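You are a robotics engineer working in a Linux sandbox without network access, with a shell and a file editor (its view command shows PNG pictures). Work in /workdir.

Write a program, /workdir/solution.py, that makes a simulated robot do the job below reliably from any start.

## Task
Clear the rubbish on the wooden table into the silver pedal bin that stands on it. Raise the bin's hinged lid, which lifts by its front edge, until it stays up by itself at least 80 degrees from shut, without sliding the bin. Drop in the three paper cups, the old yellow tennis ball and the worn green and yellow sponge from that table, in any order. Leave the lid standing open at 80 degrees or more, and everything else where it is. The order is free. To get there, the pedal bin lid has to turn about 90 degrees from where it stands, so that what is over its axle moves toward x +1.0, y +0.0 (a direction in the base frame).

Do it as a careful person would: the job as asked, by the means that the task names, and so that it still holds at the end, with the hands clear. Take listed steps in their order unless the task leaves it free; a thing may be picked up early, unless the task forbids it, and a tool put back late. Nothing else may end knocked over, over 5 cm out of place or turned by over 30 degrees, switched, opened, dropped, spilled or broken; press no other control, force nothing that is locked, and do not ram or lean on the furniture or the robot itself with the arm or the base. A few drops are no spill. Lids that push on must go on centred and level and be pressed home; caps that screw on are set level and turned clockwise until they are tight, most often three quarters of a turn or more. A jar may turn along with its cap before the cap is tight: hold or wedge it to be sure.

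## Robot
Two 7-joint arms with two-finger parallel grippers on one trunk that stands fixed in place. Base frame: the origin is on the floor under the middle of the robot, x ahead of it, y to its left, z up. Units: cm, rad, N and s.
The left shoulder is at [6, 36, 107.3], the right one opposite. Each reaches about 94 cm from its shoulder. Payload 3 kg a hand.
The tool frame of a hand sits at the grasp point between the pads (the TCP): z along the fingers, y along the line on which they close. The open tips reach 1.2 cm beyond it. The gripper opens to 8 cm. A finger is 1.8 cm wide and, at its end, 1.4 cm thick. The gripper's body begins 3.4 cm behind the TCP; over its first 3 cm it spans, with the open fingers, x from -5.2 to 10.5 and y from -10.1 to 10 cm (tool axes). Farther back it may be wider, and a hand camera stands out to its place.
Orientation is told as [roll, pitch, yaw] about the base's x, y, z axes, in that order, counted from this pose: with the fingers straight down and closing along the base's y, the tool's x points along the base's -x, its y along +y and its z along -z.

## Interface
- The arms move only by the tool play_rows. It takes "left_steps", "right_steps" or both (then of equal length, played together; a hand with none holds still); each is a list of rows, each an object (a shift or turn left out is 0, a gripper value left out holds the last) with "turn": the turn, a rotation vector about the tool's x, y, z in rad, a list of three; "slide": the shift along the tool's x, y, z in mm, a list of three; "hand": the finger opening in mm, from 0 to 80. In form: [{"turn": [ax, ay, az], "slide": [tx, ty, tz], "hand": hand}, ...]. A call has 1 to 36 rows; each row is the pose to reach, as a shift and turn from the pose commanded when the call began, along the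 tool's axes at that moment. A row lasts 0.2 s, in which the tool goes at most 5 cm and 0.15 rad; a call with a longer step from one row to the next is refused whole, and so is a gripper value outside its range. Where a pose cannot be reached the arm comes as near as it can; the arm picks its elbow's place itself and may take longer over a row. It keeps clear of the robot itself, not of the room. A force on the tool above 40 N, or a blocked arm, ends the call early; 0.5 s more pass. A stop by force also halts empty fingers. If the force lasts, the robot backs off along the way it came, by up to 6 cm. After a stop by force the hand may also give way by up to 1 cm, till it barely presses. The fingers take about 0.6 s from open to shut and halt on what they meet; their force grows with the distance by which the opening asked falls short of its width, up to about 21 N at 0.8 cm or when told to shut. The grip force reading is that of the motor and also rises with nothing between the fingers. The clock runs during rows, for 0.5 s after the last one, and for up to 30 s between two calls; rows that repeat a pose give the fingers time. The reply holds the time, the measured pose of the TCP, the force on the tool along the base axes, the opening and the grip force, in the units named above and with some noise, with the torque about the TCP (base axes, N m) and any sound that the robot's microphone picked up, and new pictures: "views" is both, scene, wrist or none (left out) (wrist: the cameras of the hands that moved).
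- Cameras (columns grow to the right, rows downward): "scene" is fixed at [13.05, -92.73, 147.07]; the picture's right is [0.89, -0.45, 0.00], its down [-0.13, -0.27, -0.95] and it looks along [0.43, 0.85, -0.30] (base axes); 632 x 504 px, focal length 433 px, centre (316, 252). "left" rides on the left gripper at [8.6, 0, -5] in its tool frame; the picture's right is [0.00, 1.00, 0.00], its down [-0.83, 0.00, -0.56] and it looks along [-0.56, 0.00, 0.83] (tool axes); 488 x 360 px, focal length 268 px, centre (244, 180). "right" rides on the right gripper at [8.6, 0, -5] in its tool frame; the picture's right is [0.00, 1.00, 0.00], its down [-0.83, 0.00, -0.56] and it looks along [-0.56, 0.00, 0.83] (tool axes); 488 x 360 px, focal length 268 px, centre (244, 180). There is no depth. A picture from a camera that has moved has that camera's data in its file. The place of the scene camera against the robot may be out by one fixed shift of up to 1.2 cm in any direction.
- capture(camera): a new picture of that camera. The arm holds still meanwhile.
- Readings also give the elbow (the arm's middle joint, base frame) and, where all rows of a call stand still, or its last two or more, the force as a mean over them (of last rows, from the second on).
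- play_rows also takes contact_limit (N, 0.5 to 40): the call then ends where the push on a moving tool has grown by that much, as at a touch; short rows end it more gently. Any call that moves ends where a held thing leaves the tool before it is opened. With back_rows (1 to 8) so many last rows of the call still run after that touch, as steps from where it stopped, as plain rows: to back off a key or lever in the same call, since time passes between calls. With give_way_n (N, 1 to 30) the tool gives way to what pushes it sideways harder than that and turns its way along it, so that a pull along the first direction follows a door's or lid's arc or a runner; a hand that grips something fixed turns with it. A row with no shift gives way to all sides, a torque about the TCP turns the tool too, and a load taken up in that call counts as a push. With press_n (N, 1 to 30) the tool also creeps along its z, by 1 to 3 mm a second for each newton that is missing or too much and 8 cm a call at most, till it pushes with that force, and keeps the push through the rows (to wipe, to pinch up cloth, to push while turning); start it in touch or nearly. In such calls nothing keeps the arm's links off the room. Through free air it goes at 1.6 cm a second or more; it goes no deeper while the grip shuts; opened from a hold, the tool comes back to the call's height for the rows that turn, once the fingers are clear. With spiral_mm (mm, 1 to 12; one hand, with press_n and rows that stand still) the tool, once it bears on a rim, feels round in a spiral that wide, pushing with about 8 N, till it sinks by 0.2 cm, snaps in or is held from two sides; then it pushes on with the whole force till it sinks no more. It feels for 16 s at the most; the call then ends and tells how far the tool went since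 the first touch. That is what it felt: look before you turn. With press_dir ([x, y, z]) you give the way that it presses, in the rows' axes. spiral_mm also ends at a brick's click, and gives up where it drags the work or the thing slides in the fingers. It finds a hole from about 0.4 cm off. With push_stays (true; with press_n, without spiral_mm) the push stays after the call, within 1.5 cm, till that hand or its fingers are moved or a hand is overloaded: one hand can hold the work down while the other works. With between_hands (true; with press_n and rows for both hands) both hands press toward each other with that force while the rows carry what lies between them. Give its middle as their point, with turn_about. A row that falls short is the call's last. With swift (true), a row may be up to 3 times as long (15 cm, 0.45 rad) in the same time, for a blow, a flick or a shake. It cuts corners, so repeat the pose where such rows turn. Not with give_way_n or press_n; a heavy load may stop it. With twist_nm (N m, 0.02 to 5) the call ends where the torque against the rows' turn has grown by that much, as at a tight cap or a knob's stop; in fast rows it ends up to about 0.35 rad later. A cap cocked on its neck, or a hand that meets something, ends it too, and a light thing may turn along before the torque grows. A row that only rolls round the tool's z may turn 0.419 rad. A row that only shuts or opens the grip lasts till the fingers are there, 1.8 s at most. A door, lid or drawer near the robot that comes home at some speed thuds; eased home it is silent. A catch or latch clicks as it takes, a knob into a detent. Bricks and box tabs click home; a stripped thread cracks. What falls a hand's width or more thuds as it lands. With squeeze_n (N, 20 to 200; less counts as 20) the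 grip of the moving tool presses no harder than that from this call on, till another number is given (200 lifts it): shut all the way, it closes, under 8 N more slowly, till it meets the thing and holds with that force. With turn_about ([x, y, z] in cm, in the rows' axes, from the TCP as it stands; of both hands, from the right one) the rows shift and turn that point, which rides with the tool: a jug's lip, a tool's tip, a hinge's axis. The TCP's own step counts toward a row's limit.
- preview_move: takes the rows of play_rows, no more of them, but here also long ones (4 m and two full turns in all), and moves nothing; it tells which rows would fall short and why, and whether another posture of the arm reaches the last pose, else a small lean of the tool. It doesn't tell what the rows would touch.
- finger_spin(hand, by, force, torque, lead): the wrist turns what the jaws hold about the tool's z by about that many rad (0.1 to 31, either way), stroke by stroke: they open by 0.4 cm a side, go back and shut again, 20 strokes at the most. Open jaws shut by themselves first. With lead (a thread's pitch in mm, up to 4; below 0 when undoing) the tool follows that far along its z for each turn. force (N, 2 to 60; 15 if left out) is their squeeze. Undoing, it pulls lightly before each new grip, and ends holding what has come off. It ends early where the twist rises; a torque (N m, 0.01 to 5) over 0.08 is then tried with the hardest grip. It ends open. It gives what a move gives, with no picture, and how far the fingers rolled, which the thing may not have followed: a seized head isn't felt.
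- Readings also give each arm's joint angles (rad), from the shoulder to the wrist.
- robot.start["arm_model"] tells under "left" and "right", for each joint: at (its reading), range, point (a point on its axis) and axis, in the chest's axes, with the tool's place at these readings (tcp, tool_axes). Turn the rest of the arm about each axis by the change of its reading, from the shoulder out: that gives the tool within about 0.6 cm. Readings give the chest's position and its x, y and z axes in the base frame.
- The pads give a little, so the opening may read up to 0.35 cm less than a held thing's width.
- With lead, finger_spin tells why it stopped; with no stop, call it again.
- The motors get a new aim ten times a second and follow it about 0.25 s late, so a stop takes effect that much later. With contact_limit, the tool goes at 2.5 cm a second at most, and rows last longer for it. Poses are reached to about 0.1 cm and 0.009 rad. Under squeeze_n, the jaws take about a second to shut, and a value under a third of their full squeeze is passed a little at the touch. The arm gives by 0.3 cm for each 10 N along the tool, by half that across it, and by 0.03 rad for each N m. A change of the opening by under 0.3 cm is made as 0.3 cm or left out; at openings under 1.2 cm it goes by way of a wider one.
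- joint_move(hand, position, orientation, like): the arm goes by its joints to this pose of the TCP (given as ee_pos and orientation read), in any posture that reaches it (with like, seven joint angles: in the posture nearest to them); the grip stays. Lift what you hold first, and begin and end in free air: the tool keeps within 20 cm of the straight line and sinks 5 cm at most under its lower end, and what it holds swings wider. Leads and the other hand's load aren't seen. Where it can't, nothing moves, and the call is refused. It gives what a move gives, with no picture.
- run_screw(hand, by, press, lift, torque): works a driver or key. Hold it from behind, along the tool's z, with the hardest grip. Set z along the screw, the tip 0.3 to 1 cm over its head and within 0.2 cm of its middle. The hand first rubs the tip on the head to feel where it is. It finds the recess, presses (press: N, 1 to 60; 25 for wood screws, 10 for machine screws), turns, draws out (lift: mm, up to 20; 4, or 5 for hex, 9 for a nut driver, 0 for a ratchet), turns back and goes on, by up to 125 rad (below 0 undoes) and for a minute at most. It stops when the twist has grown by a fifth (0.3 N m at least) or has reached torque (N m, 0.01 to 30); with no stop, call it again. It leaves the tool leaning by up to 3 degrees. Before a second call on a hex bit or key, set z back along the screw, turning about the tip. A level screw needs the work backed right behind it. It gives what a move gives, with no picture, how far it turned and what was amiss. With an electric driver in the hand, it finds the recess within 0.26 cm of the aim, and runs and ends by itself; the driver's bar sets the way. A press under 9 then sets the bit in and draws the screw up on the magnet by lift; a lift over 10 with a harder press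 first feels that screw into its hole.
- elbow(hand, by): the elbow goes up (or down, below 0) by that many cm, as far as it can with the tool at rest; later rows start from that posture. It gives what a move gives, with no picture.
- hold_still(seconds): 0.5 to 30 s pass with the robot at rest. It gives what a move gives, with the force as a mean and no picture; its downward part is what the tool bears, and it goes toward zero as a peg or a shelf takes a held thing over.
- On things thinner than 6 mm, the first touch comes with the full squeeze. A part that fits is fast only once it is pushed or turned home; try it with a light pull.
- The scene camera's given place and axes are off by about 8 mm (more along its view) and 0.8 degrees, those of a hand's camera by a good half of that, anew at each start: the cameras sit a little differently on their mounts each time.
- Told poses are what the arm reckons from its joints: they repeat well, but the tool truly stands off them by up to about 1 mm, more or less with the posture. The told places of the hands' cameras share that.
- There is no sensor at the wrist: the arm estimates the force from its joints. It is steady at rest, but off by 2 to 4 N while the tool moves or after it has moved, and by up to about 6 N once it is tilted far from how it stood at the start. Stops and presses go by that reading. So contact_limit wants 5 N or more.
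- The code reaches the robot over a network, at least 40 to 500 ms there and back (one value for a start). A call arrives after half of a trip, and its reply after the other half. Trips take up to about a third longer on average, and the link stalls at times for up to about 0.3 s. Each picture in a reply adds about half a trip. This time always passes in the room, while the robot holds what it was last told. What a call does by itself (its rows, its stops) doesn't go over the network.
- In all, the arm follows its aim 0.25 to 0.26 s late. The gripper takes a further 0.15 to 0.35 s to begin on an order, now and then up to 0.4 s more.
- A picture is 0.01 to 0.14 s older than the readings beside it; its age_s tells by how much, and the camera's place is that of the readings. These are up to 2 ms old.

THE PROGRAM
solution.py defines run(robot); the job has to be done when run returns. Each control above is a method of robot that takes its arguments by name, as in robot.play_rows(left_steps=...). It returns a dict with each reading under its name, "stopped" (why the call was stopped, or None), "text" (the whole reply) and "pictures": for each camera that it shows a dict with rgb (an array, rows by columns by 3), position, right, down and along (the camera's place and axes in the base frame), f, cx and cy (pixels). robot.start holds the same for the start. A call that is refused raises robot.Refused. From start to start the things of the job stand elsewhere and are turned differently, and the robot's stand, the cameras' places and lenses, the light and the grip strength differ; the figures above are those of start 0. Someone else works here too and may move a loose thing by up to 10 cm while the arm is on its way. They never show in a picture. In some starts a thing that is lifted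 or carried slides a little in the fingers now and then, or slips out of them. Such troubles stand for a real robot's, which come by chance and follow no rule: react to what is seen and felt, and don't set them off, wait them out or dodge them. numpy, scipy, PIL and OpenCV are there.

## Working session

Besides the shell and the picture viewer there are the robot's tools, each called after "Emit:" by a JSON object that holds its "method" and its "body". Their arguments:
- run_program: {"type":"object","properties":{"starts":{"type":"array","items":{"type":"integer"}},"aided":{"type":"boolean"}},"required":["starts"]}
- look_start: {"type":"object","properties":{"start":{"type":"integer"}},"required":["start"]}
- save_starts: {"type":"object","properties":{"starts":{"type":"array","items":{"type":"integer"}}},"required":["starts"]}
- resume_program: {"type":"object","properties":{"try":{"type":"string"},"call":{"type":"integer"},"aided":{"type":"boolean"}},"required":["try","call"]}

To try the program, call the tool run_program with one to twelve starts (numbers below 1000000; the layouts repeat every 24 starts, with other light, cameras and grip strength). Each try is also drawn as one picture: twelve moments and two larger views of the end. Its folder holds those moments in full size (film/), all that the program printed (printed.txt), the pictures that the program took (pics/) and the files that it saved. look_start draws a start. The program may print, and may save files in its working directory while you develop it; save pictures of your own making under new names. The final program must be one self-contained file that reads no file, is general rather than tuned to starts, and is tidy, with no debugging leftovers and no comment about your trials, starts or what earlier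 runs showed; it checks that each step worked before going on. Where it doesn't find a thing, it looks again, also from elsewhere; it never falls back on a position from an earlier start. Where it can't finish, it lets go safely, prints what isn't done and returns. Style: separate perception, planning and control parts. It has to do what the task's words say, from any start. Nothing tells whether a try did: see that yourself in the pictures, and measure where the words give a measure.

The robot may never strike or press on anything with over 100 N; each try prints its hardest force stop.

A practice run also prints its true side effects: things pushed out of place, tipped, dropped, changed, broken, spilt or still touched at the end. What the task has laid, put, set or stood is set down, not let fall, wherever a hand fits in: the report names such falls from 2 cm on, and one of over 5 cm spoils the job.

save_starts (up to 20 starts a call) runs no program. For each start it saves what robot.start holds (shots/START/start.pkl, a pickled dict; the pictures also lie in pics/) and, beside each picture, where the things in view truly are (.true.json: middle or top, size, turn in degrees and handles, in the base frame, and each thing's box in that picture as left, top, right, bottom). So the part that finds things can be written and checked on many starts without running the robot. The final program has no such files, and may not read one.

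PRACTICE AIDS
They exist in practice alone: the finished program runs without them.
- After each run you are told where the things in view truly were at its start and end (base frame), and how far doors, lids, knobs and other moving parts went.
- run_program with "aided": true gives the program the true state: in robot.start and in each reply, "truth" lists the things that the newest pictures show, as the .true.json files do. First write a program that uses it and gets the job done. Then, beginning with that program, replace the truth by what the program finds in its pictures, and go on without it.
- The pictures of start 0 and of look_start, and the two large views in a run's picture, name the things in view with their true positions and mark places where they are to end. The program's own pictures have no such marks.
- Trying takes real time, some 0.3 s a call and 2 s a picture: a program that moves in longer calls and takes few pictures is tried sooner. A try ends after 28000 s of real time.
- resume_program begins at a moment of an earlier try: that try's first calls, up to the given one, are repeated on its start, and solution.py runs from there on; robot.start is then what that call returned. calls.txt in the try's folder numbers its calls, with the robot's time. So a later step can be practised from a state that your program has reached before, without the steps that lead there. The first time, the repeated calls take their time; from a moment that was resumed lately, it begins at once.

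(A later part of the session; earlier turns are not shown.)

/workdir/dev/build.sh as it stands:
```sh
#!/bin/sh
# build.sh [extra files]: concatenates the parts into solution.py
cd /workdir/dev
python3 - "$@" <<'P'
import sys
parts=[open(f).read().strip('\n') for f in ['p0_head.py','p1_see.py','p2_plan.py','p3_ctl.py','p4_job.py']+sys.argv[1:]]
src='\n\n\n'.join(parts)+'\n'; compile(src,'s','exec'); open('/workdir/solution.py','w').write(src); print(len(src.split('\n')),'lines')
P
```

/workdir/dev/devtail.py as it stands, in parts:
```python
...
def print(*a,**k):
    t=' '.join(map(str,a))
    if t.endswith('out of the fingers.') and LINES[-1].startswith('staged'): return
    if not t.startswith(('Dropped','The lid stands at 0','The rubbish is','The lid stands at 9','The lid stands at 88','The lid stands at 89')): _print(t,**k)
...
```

```bash
cd /workdir/runs/023_start73; cat lines.txt; sed -n 200,214p rd.txt | cut -d' ' -f1-12; sed -n 228,246p rd.txt | cut -d' ' -f1-22; ls film
```

```text
bin [64.7 10.3] [65.  10.5] 1.1 left
sponge [36.5 23.3] up1.0 s0.87/0.96 d0.5 right c1.2 n42 tilt10 o8.0
cup [ 70.5 -18.3] up1.0 s0.81/0.67 d0.6 right c1.2 n75 tilt5 o4.5
cup [ 73.1 -17.4] up1.0 s0.86/0.63 d0.6 right c1.2 n110 tilt5 o4.5
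cup [72.9 37.2] up1.0 s0.75/0.87 d0.7 left c4.4 n132 tilt30 o4.5
cup [83.9 -1.3] up1.0 s0.86/0.69 d0.6 right c3.8 n168 tilt40 o4.5
sponge [36.  23.5] up1.0 s0.86/0.98 d0.1 left c2.2 n189 tilt20 o8.0
cup [72.9 35.8] up1.0 s0.79/0.94 d0.3 left c0.9 n259 tilt11 o4.5
ball [84.6 35.9] up1.0 s0.86/0.86 d0.2 left c3.5 n281 tilt10 o8.0
200 play_rows t589.2 80.0 L [ 31.   35.9 142.4] w7.97
201 capture t589.2  L [ 31.   35.9 142.4] w7.97
202 capture t589.2  L [ 31.   35.9 142.4] w7.97
203 joint_move t601.3  L [ 31.   36.  142.3]
204 play_rows t607.0 45.0 L [ 64.   38.5 124.6] w4.47
205 play_rows t609.0  L [ 65.6  36.7 106.9] w4.47 f0.0
206 play_rows t613.6  L [66.4 35.6 97.4] w4.47 f0.0 R [
207 capture t613.6  L [66.4 35.6 97.4] w4.47 f0.0 R [
208 play_rows t617.2  L [67.  36.1 95.8] w4.47 f0.0 R
209 play_rows t620.3  L [ 64.   38.7 124.5] w4.47
210 play_rows t626.0 80.0 L [ 31.   35.9 142.4] w7.97
211 joint_move t628.1  L [ 31.   36.  142.3]
212 capture t628.1  L [ 31.   36.  142.3]
213 capture t628.1  L [ 31.   36.  142.3]
214 play_rows t630.9  L [ 39.   28.  138.4]
228 play_rows t682.3 80.0 L [ 63.9  37.4 124.4] w7.97 f0.1 R [ 31.  -36.  142.3] w7.96 f0.1 
229 play_rows t684.9  L [ 77.4  36.9 103.8] w7.97 f0.0 R [ 31.  -36.  142.4] w7.96 f0.0 
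230 play_rows t691.0  L [84.6 36.4 92.6] w7.97 f0.1 R [ 31.  -36.  142.3] w7.96 f0.0 
231 capture t691.0  L [84.6 36.4 92.6] w7.97 f0.1 R [ 31.  -36.  142.3] w7.96 f0.0 
232 play_rows t694.9  L [ 63.8  37.6 124.4] w7.97 f0.1 R [ 31.  -36.  142.3] w7.96 f0.0 
233 play_rows t698.2 80.0 L [ 31.1  35.9 142.4] w7.97 f0.0 R [ 31.  -36.  142.4] w7.96 f0.0 
234 capture t698.2  L [ 31.1  35.9 142.4] w7.97 f0.0 R [ 31.  -36.  142.4] w7.96 f0.0 
235 capture t698.2  L [ 31.1  35.9 142.4] w7.97 f0.0 R [ 31.  -36.  142.4] w7.96 f0.0 
236 play_rows t701.2  L [ 39.   28.  138.2] w7.97 f0.0 R [ 31.  -36.  142.3] w7.96
237 capture t701.2  L [ 39.   28.  138.2] w7.97 f0.0 R [ 31.  -36.  142.3] w7.96
238 play_rows t704.8  L [ 36.   41.  142.3] w7.97 f0.0 R [ 31.  -36.  142.3] w7.96
239 capture t704.8  L [ 36.   41.  142.3] w7.97 f0.0 R [ 31.  -36.  142.3] w7.96
240 play_rows t709.4  L [ 51.1  51.  137.4] w7.97 f0.1 R [ 31.  -36.  142.4] w7.96 f0.1
241 capture t709.4  L [ 51.1  51.  137.4] w7.97 f0.1 R [ 31.  -36.  142.4] w7.96 f0.1
242 play_rows t712.6 80.0 L [ 30.9  36.  142.2] w7.97 f0.1 R [ 31.  -36.  142.3] w7.96 f0.1
243 joint_move t713.9  L [ 31.   36.  142.3] w7.97 f0.0 R [ 31.  -36.  142.3] w7.96
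244 play_rows t715.8  L [ 31.   36.  142.3] w7.97 f0.1 R [ 38.9 -28.  138.3] w7.96 f0.0
245 capture t715.8  L [ 31.   36.  142.3] w7.97 f0.1 R [ 38.9 -28.  138.3] w7.96 f0.0
246 play_rows t719.5  L [ 31.   36.  142.3] w7.97 f0.1 R [ 36.  -41.  142.3] w7.96
00_0s.png
01_22s.png
02_64s.png
03_105s.png
04_143s.png
05_214s.png
06_251s.png
07_342s.png
08_438s.png
09_566s.png
10_719s.png
11_887s.png
```

```bash
cd /workdir/dev; cat > probe.py <<'P'
def run(robot):
    r=robot.start
    print({k:v for k,v in r.items() if k.startswith('left_')})
    pickle.dump({k:v for k,v in r.items() if k!='pictures'},open('state.pkl','wb'))
    robot.capture(camera='scene'); robot.capture(camera='right'); robot.capture(camera='left')
P
./build.sh devtail.py probe.py
```

```text
1371 lines
```

Emit:
{"method": "resume_program", "body": {"try": "023_start73", "call": 208, "aided": true}}

```text
start 73: the program ran to its end; ended at 619 s after 3 calls; force stops 0; side effects: bin is still touched; picture: runs/024_start73/film.png
truly, at the start (base frame, cm): pedal bin lid middle [64.9, 10.0, 112.3], turned to -0.0 degrees (shut 0.0, open 94.0); paper cup middle [70.5, -18.7, 81.6], turned 103.0 degrees; pedal bin middle [65.0, 10.0, 93.2], turned -90.0 degrees; paper cup middle [72.9, 37.2, 81.6], turned 85.0 degrees; paper cup middle [83.8, -1.3, 81.6], turned 84.0 degrees; tennis ball middle [84.6, 35.8, 79.3], turned 122.0 degrees; sponge middle [36.2, 23.2, 77.6]
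truly, at the end (base frame, cm): pedal bin lid middle [78.9, 9.9, 123.5], turned to 89.4 degrees (shut 0.0, open 94.0); pedal bin middle [65.1, 9.9, 93.2], turned -90.0 degrees; paper cup middle [73.1, 35.6, 81.6], turned 66.0 degrees; tennis ball middle [84.6, 35.8, 79.3], turned 122.0 degrees; pedal middle [50.1, 9.9, 79.9], turned to -0.0 degrees (shut 0.0, open 6.0); tee shirt middle [83.6, 61.0, 78.2], its own corners (two of the hem, then the upper outer ends) [[109.1, 49.6, 76.3], [109.0, 65.9, 76.9], [74.6, 70.5, 79.5], [73.5, 50.3, 80.6]], the middle of its top edge [61.5, 61.4, 76.8], 34% lying open
truly, parts that move: pedal bin lid turns from 0 (shut) to 94 (open) degrees: -0 at the start, -0 to 89.4 on the way, 89.4 at the end; pedal turns from 0 (shut) to 6 (open) degrees: -0 at the start, -0 to -0 on the way, -0 at the end; table box left latch turns from 0 (shut) to 150 (open) degrees: 148 at the start, 148 to 148 on the way, 148 at the end; table box carry handle turns from 0 (shut) to 92 (open) degrees: -0 at the start, -0 to -0 on the way, -0 at the end
{'left_ee_pos': [67.02, 36.09, 95.76], 'left_orientation': [0.087, 0.346, -2.068], 'left_contact_force': [0.4, -1.7, 1.0], 'left_wrist_torque': [0.19, 0.07, 0.13], 'left_width': 4.47, 'left_finger_force': 0.1, 'left_joint angles': [1.002, 0.422, -0.984, 2.15, 0.133, 0.527, -2.089], 'left_elbow': [21.0, 25.31, 134.29]}
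```

```bash
cd /workdir/dev; ls; wc -l p0_head.py p1_see.py p2_plan.py p3_ctl.py p4_job.py; cat p0_head.py; cat p2_plan.py
```

```text
R_look.pkl
a.txt
b.txt
base.py
build.sh
c1.py
c2.py
c3.py
c4.py
c5.py
cache2_011_start1.pkl
cache2_011_start12.pkl
cache2_011_start13.pkl
cache2_011_start14.pkl
cache2_011_start15.pkl
cache2_011_start18.pkl
cache2_015_start1.pkl
cache2_015_start11.pkl
cache2_015_start16.pkl
cache2_015_start17.pkl
cache2_015_start18.pkl
cache2_015_start19.pkl
cache2_015_start37.pkl
cache2_015_start6.pkl
cache2_016_start26.pkl
cache2_016_start27.pkl
cache2_016_start28.pkl
cache2_016_start29.pkl
cache2_016_start31.pkl
cache2_016_start32.pkl
cache2_020_start48.pkl
cache2_020_start49.pkl
cache2_020_start54.pkl
cache2_020_start57.pkl
cache2_020_start58.pkl
cache2_020_start59.pkl
cache2_020_start60.pkl
cache2_020_start61.pkl
cache2_022_start100.pkl
cache2_022_start101.pkl
cache2_022_start102.pkl
cache2_022_start103.pkl
cache2_022_start104.pkl
cache2_022_start105.pkl
cache2_022_start106.pkl
cache2_022_start107.pkl
cache2_022_start96.pkl
cache2_022_start97.pkl
cache2_022_start98.pkl
cache2_022_start99.pkl
data.py
dbg.py
devtail.py
dg.py
dg2.py
dg3.py
dg4.py
e1.py
e2.py
e3.py
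e4.py
e5.py
e6.py
e7.py
f1.py
f2.py
k.py
lidcut.py
lying0.txt
m0.png
m1.png
m2.png
m3.png
m4.png
mc.py
mc2.py
mont.py
o1.txt
o2.txt
ov.py
ov2.py
p0_head.py
p1_see.py
p1_v2.py
p2_plan.py
p2_v1.py
p2_v2.py
p3_ctl.py
p3_v2.py
p4_job.py
p4_v2.py
post.py
probe.py
putback.py
rows.pkl
s.png
see.py
sheet.py
slip.py
spy.py
t1.py
t10.py
t11.py
t12.py
t13.py
t14.py
t15.py
t16.py
t17.py
t18.py
t2.py
t3.py
t4.py
t5.py
t6.py
t7.py
t8.py
t9.py
tp.py
tr.py
v1.py
v2.py
v3.py
v4.py
v5.py
v6.py
v7.py
v8.py
v9.py
world.py
z.png
z.py
  139 p0_head.py
  390 p1_see.py
  421 p2_plan.py
   84 p3_ctl.py
  279 p4_job.py
 1313 total
"""Raise the pedal bin's lid and drop the rubbish from the table into the bin.

The program has four parts: perception (pictures to poses), planning (poses to collision-free
tool paths), control (paths to calls of the robot) and the job that ties them together.
Lengths are in cm, angles in rad and places in the base frame unless a name says otherwise.
"""
from dataclasses import dataclass, replace
from itertools import product

import cv2
import numpy as np
from scipy import ndimage, optimize
from scipy.spatial.transform import Rotation

# ======================================================================================
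# The things of the job, and geometry shared by all parts
# ======================================================================================

RUBBISH = {"cup": 3, "ball": 1, "sponge": 1}
HANDS = ("left", "right")
SIDE = {"left": 1.0, "right": -1.0}

TABLE_Z = 76.0
BIN_RADIUS, BIN_HEIGHT = 12.5, 34.5
RIM_Z = TABLE_Z + BIN_HEIGHT
HINGE_BACK, HINGE_Z = 12.5, RIM_Z + 0.4
TAB_REACH, TAB_WIDTH = 26.8, 7.1            # from the hinge to the tab's front edge; across it
CUP_HEIGHT, CUP_MOUTH, CUP_FOOT = 11.2, 4.45, 3.0
BALL_RADIUS = 3.3
SPONGE_HALF = np.array([4.7, 3.15, 1.6])

LID_SHUT, LID_ENOUGH, LID_AIM = np.radians([8, 83, 89])

UP = np.array([0.0, 0.0, 1.0])
FINGERS_DOWN = np.diag([-1.0, 1.0, -1.0])
COMPASS = np.array([[np.cos(a), np.sin(a), 0.0] for a in np.radians(range(0, 360, 15))])


def unit(v):
    return v / np.linalg.norm(v, axis=-1, keepdims=True)


def level(azimuth):
    """The level unit vector at that azimuth."""
    return np.stack([np.cos(azimuth), np.sin(azimuth), np.zeros_like(azimuth)], axis=-1)


def azimuth_of(v):
    return np.arctan2(v[..., 1], v[..., 0])


def turn(vector):
    """The matrices of rotation vectors, of any leading shape."""
    vector = np.array(vector, float)
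    return Rotation.from_rotvec(vector.reshape(-1, 3)).as_matrix().reshape(*vector.shape, 3)


def turn_between(a, b):
    """The rotation vectors, in a's own axes, that take the frames a to the frames b."""
    change = np.swapaxes(a, -1, -2) @ b
    return Rotation.from_matrix(change.reshape(-1, 3, 3)).as_rotvec().reshape(change.shape[:-1])


def frame(z, y):
    """The frame, axes as columns, with that z axis and its y axis as near to y as can be."""
    z = unit(np.asarray(z, float))
    x = unit(np.cross(y, z))
    return np.stack([x, np.cross(z, x), z], axis=-1)


def pointing(azimuth, pitch, roll=0.0):
    """Tool axes: the fingers lean by pitch from straight down toward azimuth, then roll."""
    return turn(azimuth * UP) @ turn([0, -pitch, 0]) @ FINGERS_DOWN @ turn(roll * UP)


def cup_radius(z):
    return np.interp(z, [-CUP_HEIGHT / 2, CUP_HEIGHT / 2], [CUP_FOOT, CUP_MOUTH])


@dataclass
class Pose:
    """A place and a frame; both may have leading axes that run over many poses."""
    place: np.ndarray
    axes: np.ndarray

    def __getitem__(self, index):
        return Pose(self.place[index], self.axes[index])

    def shifted(self, by):
        return Pose(self.place + by, self.axes)

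    def backed(self, distance):
        return self.shifted(-distance * self.axes[..., 2])

    def to_base(self, points):
        return self.place[..., None, :] + np.asarray(points) @ np.swapaxes(self.axes, -1, -2)

    def to_own(self, points):
        return (points - self.place) @ self.axes

    def toward(self, other, share):
        return Pose(self.place + share * (other.place - self.place),
                    self.axes @ turn(share * turn_between(self.axes, other.axes)))

    @staticmethod
    def stack(poses):
        return Pose(np.array([p.place for p in poses]), np.array([p.axes for p in poses]))


@dataclass
class Thing:
    """A piece of rubbish. A cup's z axis runs from foot to mouth, a sponge's x along its length."""
    kind: str
    pose: Pose
    score: float = 1.0


def apart(a, b):
    return np.linalg.norm(a.pose.place - b.pose.place)


@dataclass
class Bin:
    """The bin: the middle of its foot, the azimuth from its tab to its hinge, the lid's angle."""
    foot: np.ndarray
    heading: float
    lid_angle: float = 0.0

    @property
    def pose(self):
        return Pose(self.foot, turn(np.multiply.outer(self.heading, UP)))

    def lid(self, angle=None):
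        """The lid's frame, at the hinge: the tab lies along -x and the dome is on the +z side."""
        angle = self.lid_angle if angle is None else angle
        hinge = self.pose.to_base([[HINGE_BACK, 0, HINGE_Z - TABLE_Z]])[..., 0, :]
        return Pose(hinge, self.pose.axes @ turn(np.multiply.outer(angle, [0, 1, 0])))


# ======================================================================================
# Planning
# ======================================================================================

TIP_CORNER = np.array([-0.9, 0.0, 1.2])     # of the shut fingers, on the side away from the camera
LOOK_BACK = 13.0                            # how far before a grasp the hand stops to look
LIFT = 13.0                                 # how far a thing is lifted straight up
CARRY_Z = RIM_Z + 14.0
MIN_GAP = 0.5
OPEN, PINCH = 8.0, 4.5                      # finger openings: to go round a thing, round a cup's wall
CUP_SQUEEZE = 0.75                          # how far a cup's body may be pressed in

# The hand and the last link as balls in the tool's axes: x, y, z, radius.
HAND_BALLS = np.array(
    [[0, y, -5.9, 2.6] for y in np.linspace(-7.7, 7.7, 7)]
    + [[0, y, -4.9, 1.5] for y in (-8.9, 8.9)]
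    + [[0, y, -8.6, 3.3] for y in np.linspace(-7.2, 7.2, 5)]
    + [[0, y, -12.5, 2.8] for y in (-6.5, 6.5)]
    + [[-3.0, 0, -6.8, 3.0], [5.5, 0, -7.8, 1.4], [9.2, 0, -6.0, 2.3]]
    + [[0, 0, z, 5.0] for z in (-13.0, -17.0, -21.0, -25.0)])


def finger_balls(opening):
    shut = np.array([[0, 0.7, 0.3, 1.0], [0, 1.4, -2.0, 1.3], [0, -0.7, 0.3, 1.0], [0, -1.4, -2.0, 1.3]])
    return shut + np.multiply.outer(opening / 2, np.sign(shut) * [0, 1, 0, 0])


def load_balls(thing, tool):
    """The thing as balls in the axes of a tool that holds it."""
    balls = {"cup": [[0, 0, -3.0, 4.0], [0, 0, 0, 4.0], [0, 0, 3.0, 5.2]],
             "ball": [[0, 0, 0, BALL_RADIUS]],
             "sponge": [[-2.2, 0, 0, 4.2], [2.2, 0, 0, 4.2]]}[thing.kind]
    balls = np.array(balls, float)
    centres = (thing.pose.to_base(balls[:, :3]) - tool.place[..., None, :]) @ tool.axes
    return np.concatenate([centres, np.broadcast_to(balls[:, 3:], (*centres.shape[:-1], 1))], -1)


def outside_by(*excess):
    """The signed distance from a solid, given how far a point exceeds each of its extents."""
    excess = np.array(excess)
    return np.sqrt((np.maximum(excess, 0) ** 2).sum(0)) + np.minimum(excess.max(0), 0)


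def distance_to_thing(thing, points):
    x, y, z = np.moveaxis(thing.pose.to_own(points), -1, 0)
    if thing.kind == "ball":
        return np.sqrt(x * x + y * y + z * z) - BALL_RADIUS
    if thing.kind == "sponge":
        return outside_by(*(np.abs(v) - half for v, half in zip((x, y, z), SPONGE_HALF)))
    return outside_by(np.hypot(x, y) - cup_radius(z), np.abs(z) - CUP_HEIGHT / 2)


def distance_to_bin(bin_, points):
    x, y, z = np.moveaxis(bin_.pose.to_own(points), -1, 0)
    wall = outside_by(np.abs(np.hypot(x, y) - BIN_RADIUS + 0.6) - 0.6, z - BIN_HEIGHT)
    pedal = outside_by(np.abs(x + BIN_RADIUS + 2.0) - 3.0, np.abs(y) - 4.5, z - 4.3)
    return np.minimum(wall, pedal)


def is_over_mouth(bin_, point):
    """Whether what falls from that point drops into the bin well clear of its rim."""
    x, y, z = bin_.pose.to_own(point)
    return np.hypot(x, y) < BIN_RADIUS / 2 and z > BIN_HEIGHT / 2


def distance_to_lid(lid, points):
    x, y, z = np.moveaxis(lid.to_own(points), -1, 0)
    dome = outside_by(np.hypot(x + HINGE_BACK, y) - BIN_RADIUS, np.abs(z - 1.3) - 1.9)
    tab = outside_by(np.abs(x + TAB_REACH - 2) - 2, np.abs(y) - TAB_WIDTH / 2, np.abs(z) - 0.5)
    return np.minimum(dome, tab)


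class Arm:
    """The kinematics of one arm, for many postures at once."""

    def __init__(self, hand, start):
        model, chest = start["arm_model"][hand], np.array(start["chest axes"])
        self.hand = hand
        self.zero = np.array(model["at"])
        self.low, self.high = np.array(model["range"]).T
        self.points = start["chest position"] + np.array(model["point"]) @ chest
        self.joint_axes = unit(np.array(model["axis"]) @ chest)
        self.tool = Pose(start["chest position"] + np.array(model["tcp"]) @ chest,
                         (np.array(model["tool_axes"]) @ chest).T)
        self.shoulder = self.points[0]

    def forward(self, q):
        """The tool's pose, and a point and the direction of each joint's axis."""
        axes, shift = np.eye(3), np.zeros((*q.shape[:-1], 3))
        points, directions = [], []
        for i, (point, axis) in enumerate(zip(self.points, self.joint_axes)):
            points.append(axes @ point + shift)
            axes = axes @ turn((q[..., i, None] - self.zero[i]) * axis)
            directions.append(axes @ axis)
            shift = points[-1] - axes @ point
        tool = Pose(axes @ self.tool.place + shift, axes @ self.tool.axes)
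        return tool, np.stack(points, -2), np.stack(directions, -2)

    def step(self, q, aim, rounds=2):
        """Postures at the aim by the least joint motion from q, which is how the robot moves."""
        for _ in range(rounds):
            tool, points, directions = self.forward(q)
            swing = np.cross(directions, tool.place[..., None, :] - points) / 100
            jacobian = np.concatenate([swing, directions], -1)
            error = np.concatenate([(aim.place - tool.place)[..., None] / 100,
                                    tool.axes @ turn_between(tool.axes, aim.axes)[..., None]], -2)
            gram = np.swapaxes(jacobian, -1, -2) @ jacobian + 1e-5 * np.eye(6)
            q = q + np.clip((jacobian @ np.linalg.solve(gram, error))[..., 0], -0.6, 0.6)
        return q

    def follow(self, q, stations, steps):
        """The postures along straight legs through the stations; time is the second last axis."""
        here, track = self.forward(q)[0], []
        for station, count in zip(stations, steps):
            for share in np.arange(1, count + 1) / count:
                q = self.step(q, here.toward(station, share))
                track.append(q)
            here = station
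        return np.stack(track, -2)

    def strain(self, track):
        """How near each track comes to a joint stop, a singularity or a full fold: 1 is too near."""
        stops = np.minimum(track - self.low, self.high - track).min(-1)
        elbow = track[..., 3]
        jump = np.abs(np.diff(track, axis=-2)).max((-1, -2))
        worst = np.maximum.reduce([(0.5 - stops) / 0.42, (1.2 - elbow) / 0.45, (elbow - 2.5) / 0.45])
        return np.maximum(np.maximum(worst.max(-1), (jump - 0.3) / 0.4), 0)

    def link_balls(self, q):
        """The tool's pose, and the centres and radii of balls round the links before the hand."""
        tool, points, directions = self.forward(q)
        shoulder, upper, elbow, wrist = (points[..., i, :] for i in (0, 2, 3, 4))
        forearm = directions[..., 4, :] * np.sign(
            np.sum(directions[..., 4, :] * (wrist - elbow), -1, keepdims=True))
        elbow_axis, inward = directions[..., 3, :], -SIDE[self.hand] * directions[..., 5, :]
        balls = [((shoulder + upper) / 2, 6.5), (upper, 6.5),
                 (elbow - 6 * elbow_axis, 6.8), (elbow + 6 * elbow_axis, 6.8)]
        balls += [(wrist - back * forearm + aside * inward, radius) for back, aside, radius in
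                  ((31, 0, 6.3), (24, 0, 6), (17, 5, 5), (9, 8, 4.5), (0, 8, 5.8), (0, 1, 5.8))]
        return tool, np.stack([b[0] for b in balls], -2), np.array([b[1] for b in balls])

    def balls(self, q):
        """Centres and radii for the whole arm but its fingers."""
        tool, centres, radii = self.link_balls(q)
        return (np.concatenate([centres, tool.to_base(HAND_BALLS[:, :3])], -2),
                np.concatenate([radii, HAND_BALLS[:, 3]]))

    def ready_pose(self):
        """Where the hand waits, out of the other's way, with its half of the table in view."""
        return Pose(self.shoulder + [25, 0, 35], pointing(0.0, 0.0))

    def search_poses(self):
        """Poses that show the table's front edge, its side and what is behind the bin."""
        place, side = self.ready_pose().place, SIDE[self.hand]
        return [Pose(place + [8, -8 * side, -4], pointing(-0.3 * side, -0.35)),
                Pose(place + [5, 5 * side, 0], pointing(0.6 * side, 0.0)),
                Pose(place + [20, 15 * side, -5], pointing(-0.8 * side, 0.05))]

    def ready_postures(self):
        """The postures at the ready pose with the elbow upright, swung in and swung out."""
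        seeds = np.array([[swing, -0.7, -swing, 1.6, -swing / 2, 2.2, 0.0]
                          for swing in (0.0, 0.5, -0.5, 1.0)])
        return self.step(seeds, self.ready_pose(), rounds=15)

    def with_each_ready_posture(self, indices):
        ready = self.ready_postures()
        return np.repeat(indices, len(ready)), np.tile(ready, (len(indices), 1))


@dataclass
class Scene:
    """All that one arm has to keep clear of."""
    bin: Bin
    things: list
    clutter: object
    other_arm: tuple

    def gap(self, centres, radii, lid=True, table=True):
        """The least gap of each set of balls to the bin, its lid, the rubbish and the table."""
        distances = [distance_to_bin(self.bin, centres)]
        distances += [distance_to_thing(thing, centres) for thing in self.things]
        if lid:
            distances.append(distance_to_lid(self.bin.lid(), centres))
        if table:
            distances.append(centres[..., 2] - TABLE_Z)
        return (np.minimum.reduce(distances) - radii).min(-1)

    def clutter_gap(self, centres, radii):
        return (self.clutter.distance(centres) - radii).min(-1)

    def robot_gap(self, arm, centres, radii):
        """The least gap to the other arm, the camera post and the feet of both arms."""
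        x, y, z = np.moveaxis(centres, -1, 0)
        post = outside_by(np.hypot(x + 14, y) - 9, z - 150) - radii
        out, up = np.hypot(x - arm.shoulder[0], np.abs(y) - abs(arm.shoulder[1])), z - arm.shoulder[2]
        feet = np.minimum(outside_by(out - 9, up), np.hypot(out, up) - 13) - radii
        gap = np.minimum(post.min(-1), feet[..., 6:].min(-1))
        for centre, radius in zip(*self.other_arm):
            if radius > 3.2:
                apart = np.linalg.norm(centres - centre, axis=-1) - radii - radius
                gap = np.minimum(gap, apart.min(-1) - 3)
        return gap


def gap_cost(gap, wanted=4.0):
    """Nothing for a wide gap, more and more for a narrow one, infinite for too narrow a one."""
    return np.where(gap < MIN_GAP, np.inf, 8 * np.maximum(1 - gap / wanted, 0) ** 3)


def clutter_cost(gap):
    """The clutter map overstates what stands about, so entering it is dear but not ruled out."""
    return 0.8 * np.maximum(2.5 - gap, 0) + 2.0 * np.maximum(-gap, 0)


def track_cost(arm, track, scene, lid=True):
    """What the arm risks on each track."""
    centres, radii = arm.balls(track)
    strain = arm.strain(track)
    return (np.where(strain > 1, np.inf, 2 * strain ** 2)
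            + gap_cost(scene.gap(centres, radii, lid).min(-1))
            + gap_cost(scene.robot_gap(arm, centres, radii).min(-1))
            + clutter_cost(scene.clutter_gap(centres, radii).min(-1))
            + 0.1 * np.abs(np.diff(track, axis=-2)).sum(-2).max(-1))


@dataclass
class Route:
    """Tool poses to pass in straight legs, from a posture of one arm."""
    hand: str
    posture: np.ndarray
    stations: list
    cost: float
    end_posture: np.ndarray
    opening: float = 0.0


def lid_stations(bin_, azimuths, pitches):
    """Poses of the shut fingertips: over, before and under the tab, along its arc, then away."""
    def by_tab(angle, under, below):
        share = angle / LID_AIM
        axes = pointing(*(first + share * (last - first) for first, last in (azimuths, pitches)))
        below += abs(axes[:, 2] @ bin_.pose.axes[:, 1]) * share
        corner = bin_.lid(angle).to_base([[under - TAB_REACH, 0, -below]])[0]
        return Pose(corner - axes @ TIP_CORNER, axes)

    before, hook = (by_tab(bin_.lid_angle, under, 2.5) for under in (-4.0, 1.1))
    arc = [by_tab(angle, 1.1, 0.2) for angle in np.linspace(bin_.lid_angle, LID_AIM, 16)]
    front = by_tab(0.0, -4.0, 2.5)
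    over = Pose(front.place + 15 * UP, pointing(azimuths[0], 0.4))
    return [over, before, hook, *arc, arc[-1].backed(14), front.shifted(22 * UP)]


def plan_lid(arm, scene):
    """The best way for this arm to raise the lid, or None."""
    bin_ = scene.bin
    outward = azimuth_of(bin_.lid().place - arm.shoulder) - bin_.heading
    styles = list(product(np.radians([-20, -10, 0, 10, 20]), [0, 0.5 * outward, outward],
                          np.radians([50, 58, 66]), np.radians([65, 80, 95])))
    routes = [lid_stations(bin_, bin_.heading + np.array(style[:2]), style[2:]) for style in styles]
    oddness = np.array([4 * s[0] ** 2 + s[1] ** 2 + 4 * (s[2] - 1.05) ** 2 + (s[3] - 1.4) ** 2 for s in styles])
    index, postures = arm.with_each_ready_posture(range(len(routes)))
    stations = [Pose.stack(poses)[index] for poses in zip(*routes)]
    track = arm.follow(postures, stations, [8, 4, 1] + [1] * 16 + [3, 5])
    cost = oddness[index] + track_cost(arm, track, scene, lid=False)
    cost += gap_cost(scene.gap(*arm.balls(track[:, :12])).min(-1), 2.0)
    best = np.argmin(cost)
    if np.isinf(cost[best]):
        return None
    return Route(arm.hand, postures[best], routes[index[best]], cost[best], track[best, -1])


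@dataclass
class Hold:
    """Pads closing along a line through a point, the fingers going in along a way to a depth past it."""
    point: np.ndarray
    closing: np.ndarray
    way: np.ndarray
    depth: float
    cost: float = 0.0
    opening: float = OPEN
    leans: tuple = (0, -8, 8)


def holds_for(thing):
    centre, (x, y, z) = thing.pose.place, thing.pose.axes.T
    if thing.kind == "ball":
        return [Hold(centre, closing, -UP, -0.35, leans=(0, -10, 10, -20, 20)) for closing in COMPASS[:12]]
    if thing.kind == "sponge":
        return [Hold(centre + along * x + 0.3 * UP, turn(skew * UP) @ np.cross(UP, x), -UP, 0,
                     0.1 * along ** 2 + 5 * abs(skew))
                for along, skew in product((0, -1.5, 1.5, -3, 3), (0, -0.2, 0.2))]
    if z[2] < -0.7:
        return [Hold(centre - CUP_HEIGHT / 2 * z, closing, -UP, 1.8) for closing in COMPASS[:12]]
    by_rim = [Hold(centre + (CUP_MOUTH - 0.2) * out + CUP_HEIGHT / 2 * z, out, -z, depth, cost, PINCH, (-5, -15, 5))
              for out in COMPASS @ thing.pose.axes.T for depth, cost in ((2.1, 0), (1.4, 0.6))]
    by_body = [Hold(centre + along * z, turn(skew * UP) @ np.cross(UP, z), -UP, depth,
                    0.3 * abs(along + 3) + 5 * abs(skew) - depth, leans=(0, -10, 10, -20, 20))
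               for along, skew, depth in product((-4.5, -3.2, -2), (0, -0.2, 0.2), (-0.3, -0.8))]
    return by_rim if z[2] > 0.7 else by_rim + by_body


def grasps_for(thing):
    """Tool poses that can hold the thing, and for each a cost and the opening to come with."""
    rows = [(hold.point, flip * hold.closing, hold.way, hold.depth, hold.opening, flip * lean, pitch,
             hold.cost + 1.5 * pitch ** 2 + 8 * (lean - np.radians(hold.leans[0])) ** 2)
            for hold in holds_for(thing)
            for flip, pitch, lean in product((1, -1), np.radians(range(-50, 51, 10)), np.radians(hold.leans))]
    point, closing, way, depth, opening, lean, pitch, cost = map(np.array, zip(*rows))
    axes = frame(way, closing) @ turn(np.outer(lean, [1, 0, 0])) @ turn(np.outer(pitch, [0, 1, 0]))
    return Pose(point, axes).backed(-depth[:, None]), cost, opening


def grip_width(thing, grasp, opening):
    """What the fingers are to shut to: all the way, except round a cup's body, which they would crush."""
    if thing.kind == "cup" and opening == OPEN:
        return 2 * cup_radius(thing.pose.to_own(grasp.place)[2]) - CUP_SQUEEZE
    return 0.0


def grasp_cost(scene, thing, grasps, opening):
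    """What the hand alone risks on the last stretch to each grasp."""
    fingers = finger_balls(opening)
    gap, finger_gap, clutter_gap = np.inf, np.inf, np.inf
    for pose in (grasps, grasps.backed(3), grasps.backed(7)):
        hand, tips = pose.to_base(HAND_BALLS[:, :3]), pose.to_base(fingers[..., :3])
        gap = np.minimum(gap, scene.gap(hand, HAND_BALLS[:, 3]))
        finger_gap = np.minimum(finger_gap, scene.gap(tips, fingers[..., 3], table=False))
        clutter_gap = np.minimum(clutter_gap, scene.clutter_gap(hand, HAND_BALLS[:, 3]))
    own_gap = (distance_to_thing(thing, grasps.to_base(HAND_BALLS[:, :3])) - HAND_BALLS[:, 3]).min(-1)
    tips_z = grasps.to_base(fingers[..., :3])[..., 2] - fingers[..., 3]
    sound = (own_gap > 0.2) & (tips_z.min(-1) > TABLE_Z + 0.4)
    return (np.where(sound, 0, np.inf) + gap_cost(gap) + gap_cost(finger_gap, 2.0)
            + clutter_cost(clutter_gap))


def staging_pose(arm, bin_, grasp):
    """High over a grasp, within easy reach and to the side of the bin."""
    flat = np.array([1.0, 1.0, 0.0])
    out = (grasp.place - arm.shoulder) * flat
    place = arm.shoulder * flat + unit(out) * np.clip(np.linalg.norm(out, axis=-1, keepdims=True), 36, 58)
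    aside = (place - bin_.foot) * flat
    place = bin_.foot * flat + unit(aside) * np.maximum(np.linalg.norm(aside, axis=-1, keepdims=True), 27)
    return Pose(place + CARRY_Z * UP, grasp.axes)


def pick_stations(arm, bin_, grasp):
    """Staging pose, looking pose, grasp, lifted a little, staging pose."""
    staging = staging_pose(arm, bin_, grasp)
    return [staging, grasp.backed(LOOK_BACK), grasp, grasp.shifted(LIFT * UP), staging]


def plan_picks(arm, scene, thing, tries=100):
    """Routes on which this arm picks the thing up, the best first. The scene lacks that thing."""
    grasps, style, openings = grasps_for(thing)
    hand_cost = style + grasp_cost(scene, thing, grasps, openings)
    wrist = grasps.backed(20.7).place - arm.shoulder
    stretch = np.hypot(np.hypot(wrist[:, 0], wrist[:, 1]) - 8.8, wrist[:, 2])
    rank = (hand_cost + np.maximum(stretch - 67, 0) + np.maximum(28 - stretch, 0)
            + 0.3 * np.linalg.norm(turn_between(arm.ready_pose().axes, grasps.axes), axis=-1))
    chosen = [i for i in np.argsort(rank) if rank[i] < np.inf and stretch[i] < 76][:tries]
    if not chosen:
        return []
    index, postures = arm.with_each_ready_posture(chosen)
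    stations = pick_stations(arm, scene.bin, grasps[index])
    track = arm.follow(postures, stations, [8, 7, 2, 2, 7])
    cost = hand_cost[index] + track_cost(arm, track, scene)
    tools = arm.forward(track[:, 18:])[0]
    load = load_balls(thing, grasps[index])[:, None]
    gap = replace(scene, things=[]).gap(tools.to_base(load[..., :3]), load[..., 3], table=False)
    cost += np.where(gap.min(-1) < -1, np.inf, 0)
    return [Route(arm.hand, postures[i], [s[i] for s in stations], cost[i], track[i, -1], openings[index[i]])
            for i in np.argsort(cost)[:5] if cost[i] < np.inf]


def plan_drop(arm, scene, posture, load, opening):
    """The best route from this posture to let the load go low over the bin's mouth, or None."""
    foot = scene.bin.foot
    outward = azimuth_of(foot - arm.shoulder)
    axes = np.array([pointing(outward + swing, pitch, roll) for swing, pitch, roll in product(
        (-0.5, 0.0, 0.5), np.radians([5, 20, 32, 44]), np.radians(np.arange(0, 360, 30)))])
    middle = (load[0, :3] + load[-1, :3]) / 2
    mouth = foot - 1.5 * level(scene.bin.heading) + BIN_HEIGHT * UP
    release = Pose(mouth - axes @ middle, axes)
    hand = np.vstack([HAND_BALLS, finger_balls(opening)])
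    rise = RIM_Z + 2.0 - (release.to_base(hand[:, :3])[..., 2] - hand[:, 3]).min(-1)
    release = release.shifted(rise[:, None] * UP)
    lowest = (release.to_base(load[:, :3])[..., 2] - load[:, 3]).min(-1)
    over = release.shifted(np.maximum(RIM_Z + 4.5 - lowest, 2.0)[:, None] * UP)
    start = arm.forward(posture)[0]
    outside = Pose(over.place - 9 * level(outward), over.axes)
    stations = [outside, over, release]
    track = arm.follow(np.tile(posture, (len(axes), 1)), stations, [8, 2, 2])
    load_gap = scene.gap(arm.forward(track)[0].to_base(load[:, :3]), load[:, 3]).min(-1)
    cost = (track_cost(arm, track, scene) + gap_cost(load_gap, 2.5) + 0.1 * rise
            + 0.6 * np.linalg.norm(turn_between(start.axes, axes), axis=-1)
            + 3 * (1 + axes[:, 2, 2]))
    best = np.argmin(cost)
    if np.isinf(cost[best]):
        return None
    return Route(arm.hand, posture, [s[best] for s in stations], cost[best], track[best, -1])


def plan_disposal(arm, scene, thing, skip=0):
    """The best pick route for the thing, after so many are skipped, that a drop can follow, or None."""
    routes = plan_picks(arm, scene, thing)
    for route in routes[skip:] + routes[:skip]:
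        drop = plan_drop(arm, scene, route.end_posture, load_balls(thing, route.stations[2]), route.opening)
        if drop:
            return replace(route, cost=route.cost + drop.cost)
    return None


def following(pose, thing, seen):
    """The pose carried along from where the thing was to where it is seen, or None if that is far."""
    changes = [seen.pose.axes @ thing.pose.axes.T]
    if thing.kind == "sponge":
        changes.append(turn(np.pi * UP) @ changes[0])
    change = max(changes, key=np.trace)
    if apart(thing, seen) > 2.5 or np.linalg.norm(turn_between(np.eye(3), change)) > 0.3:
        return None
    return Pose(seen.pose.place + change @ (pose.place - thing.pose.place), change @ pose.axes)
```

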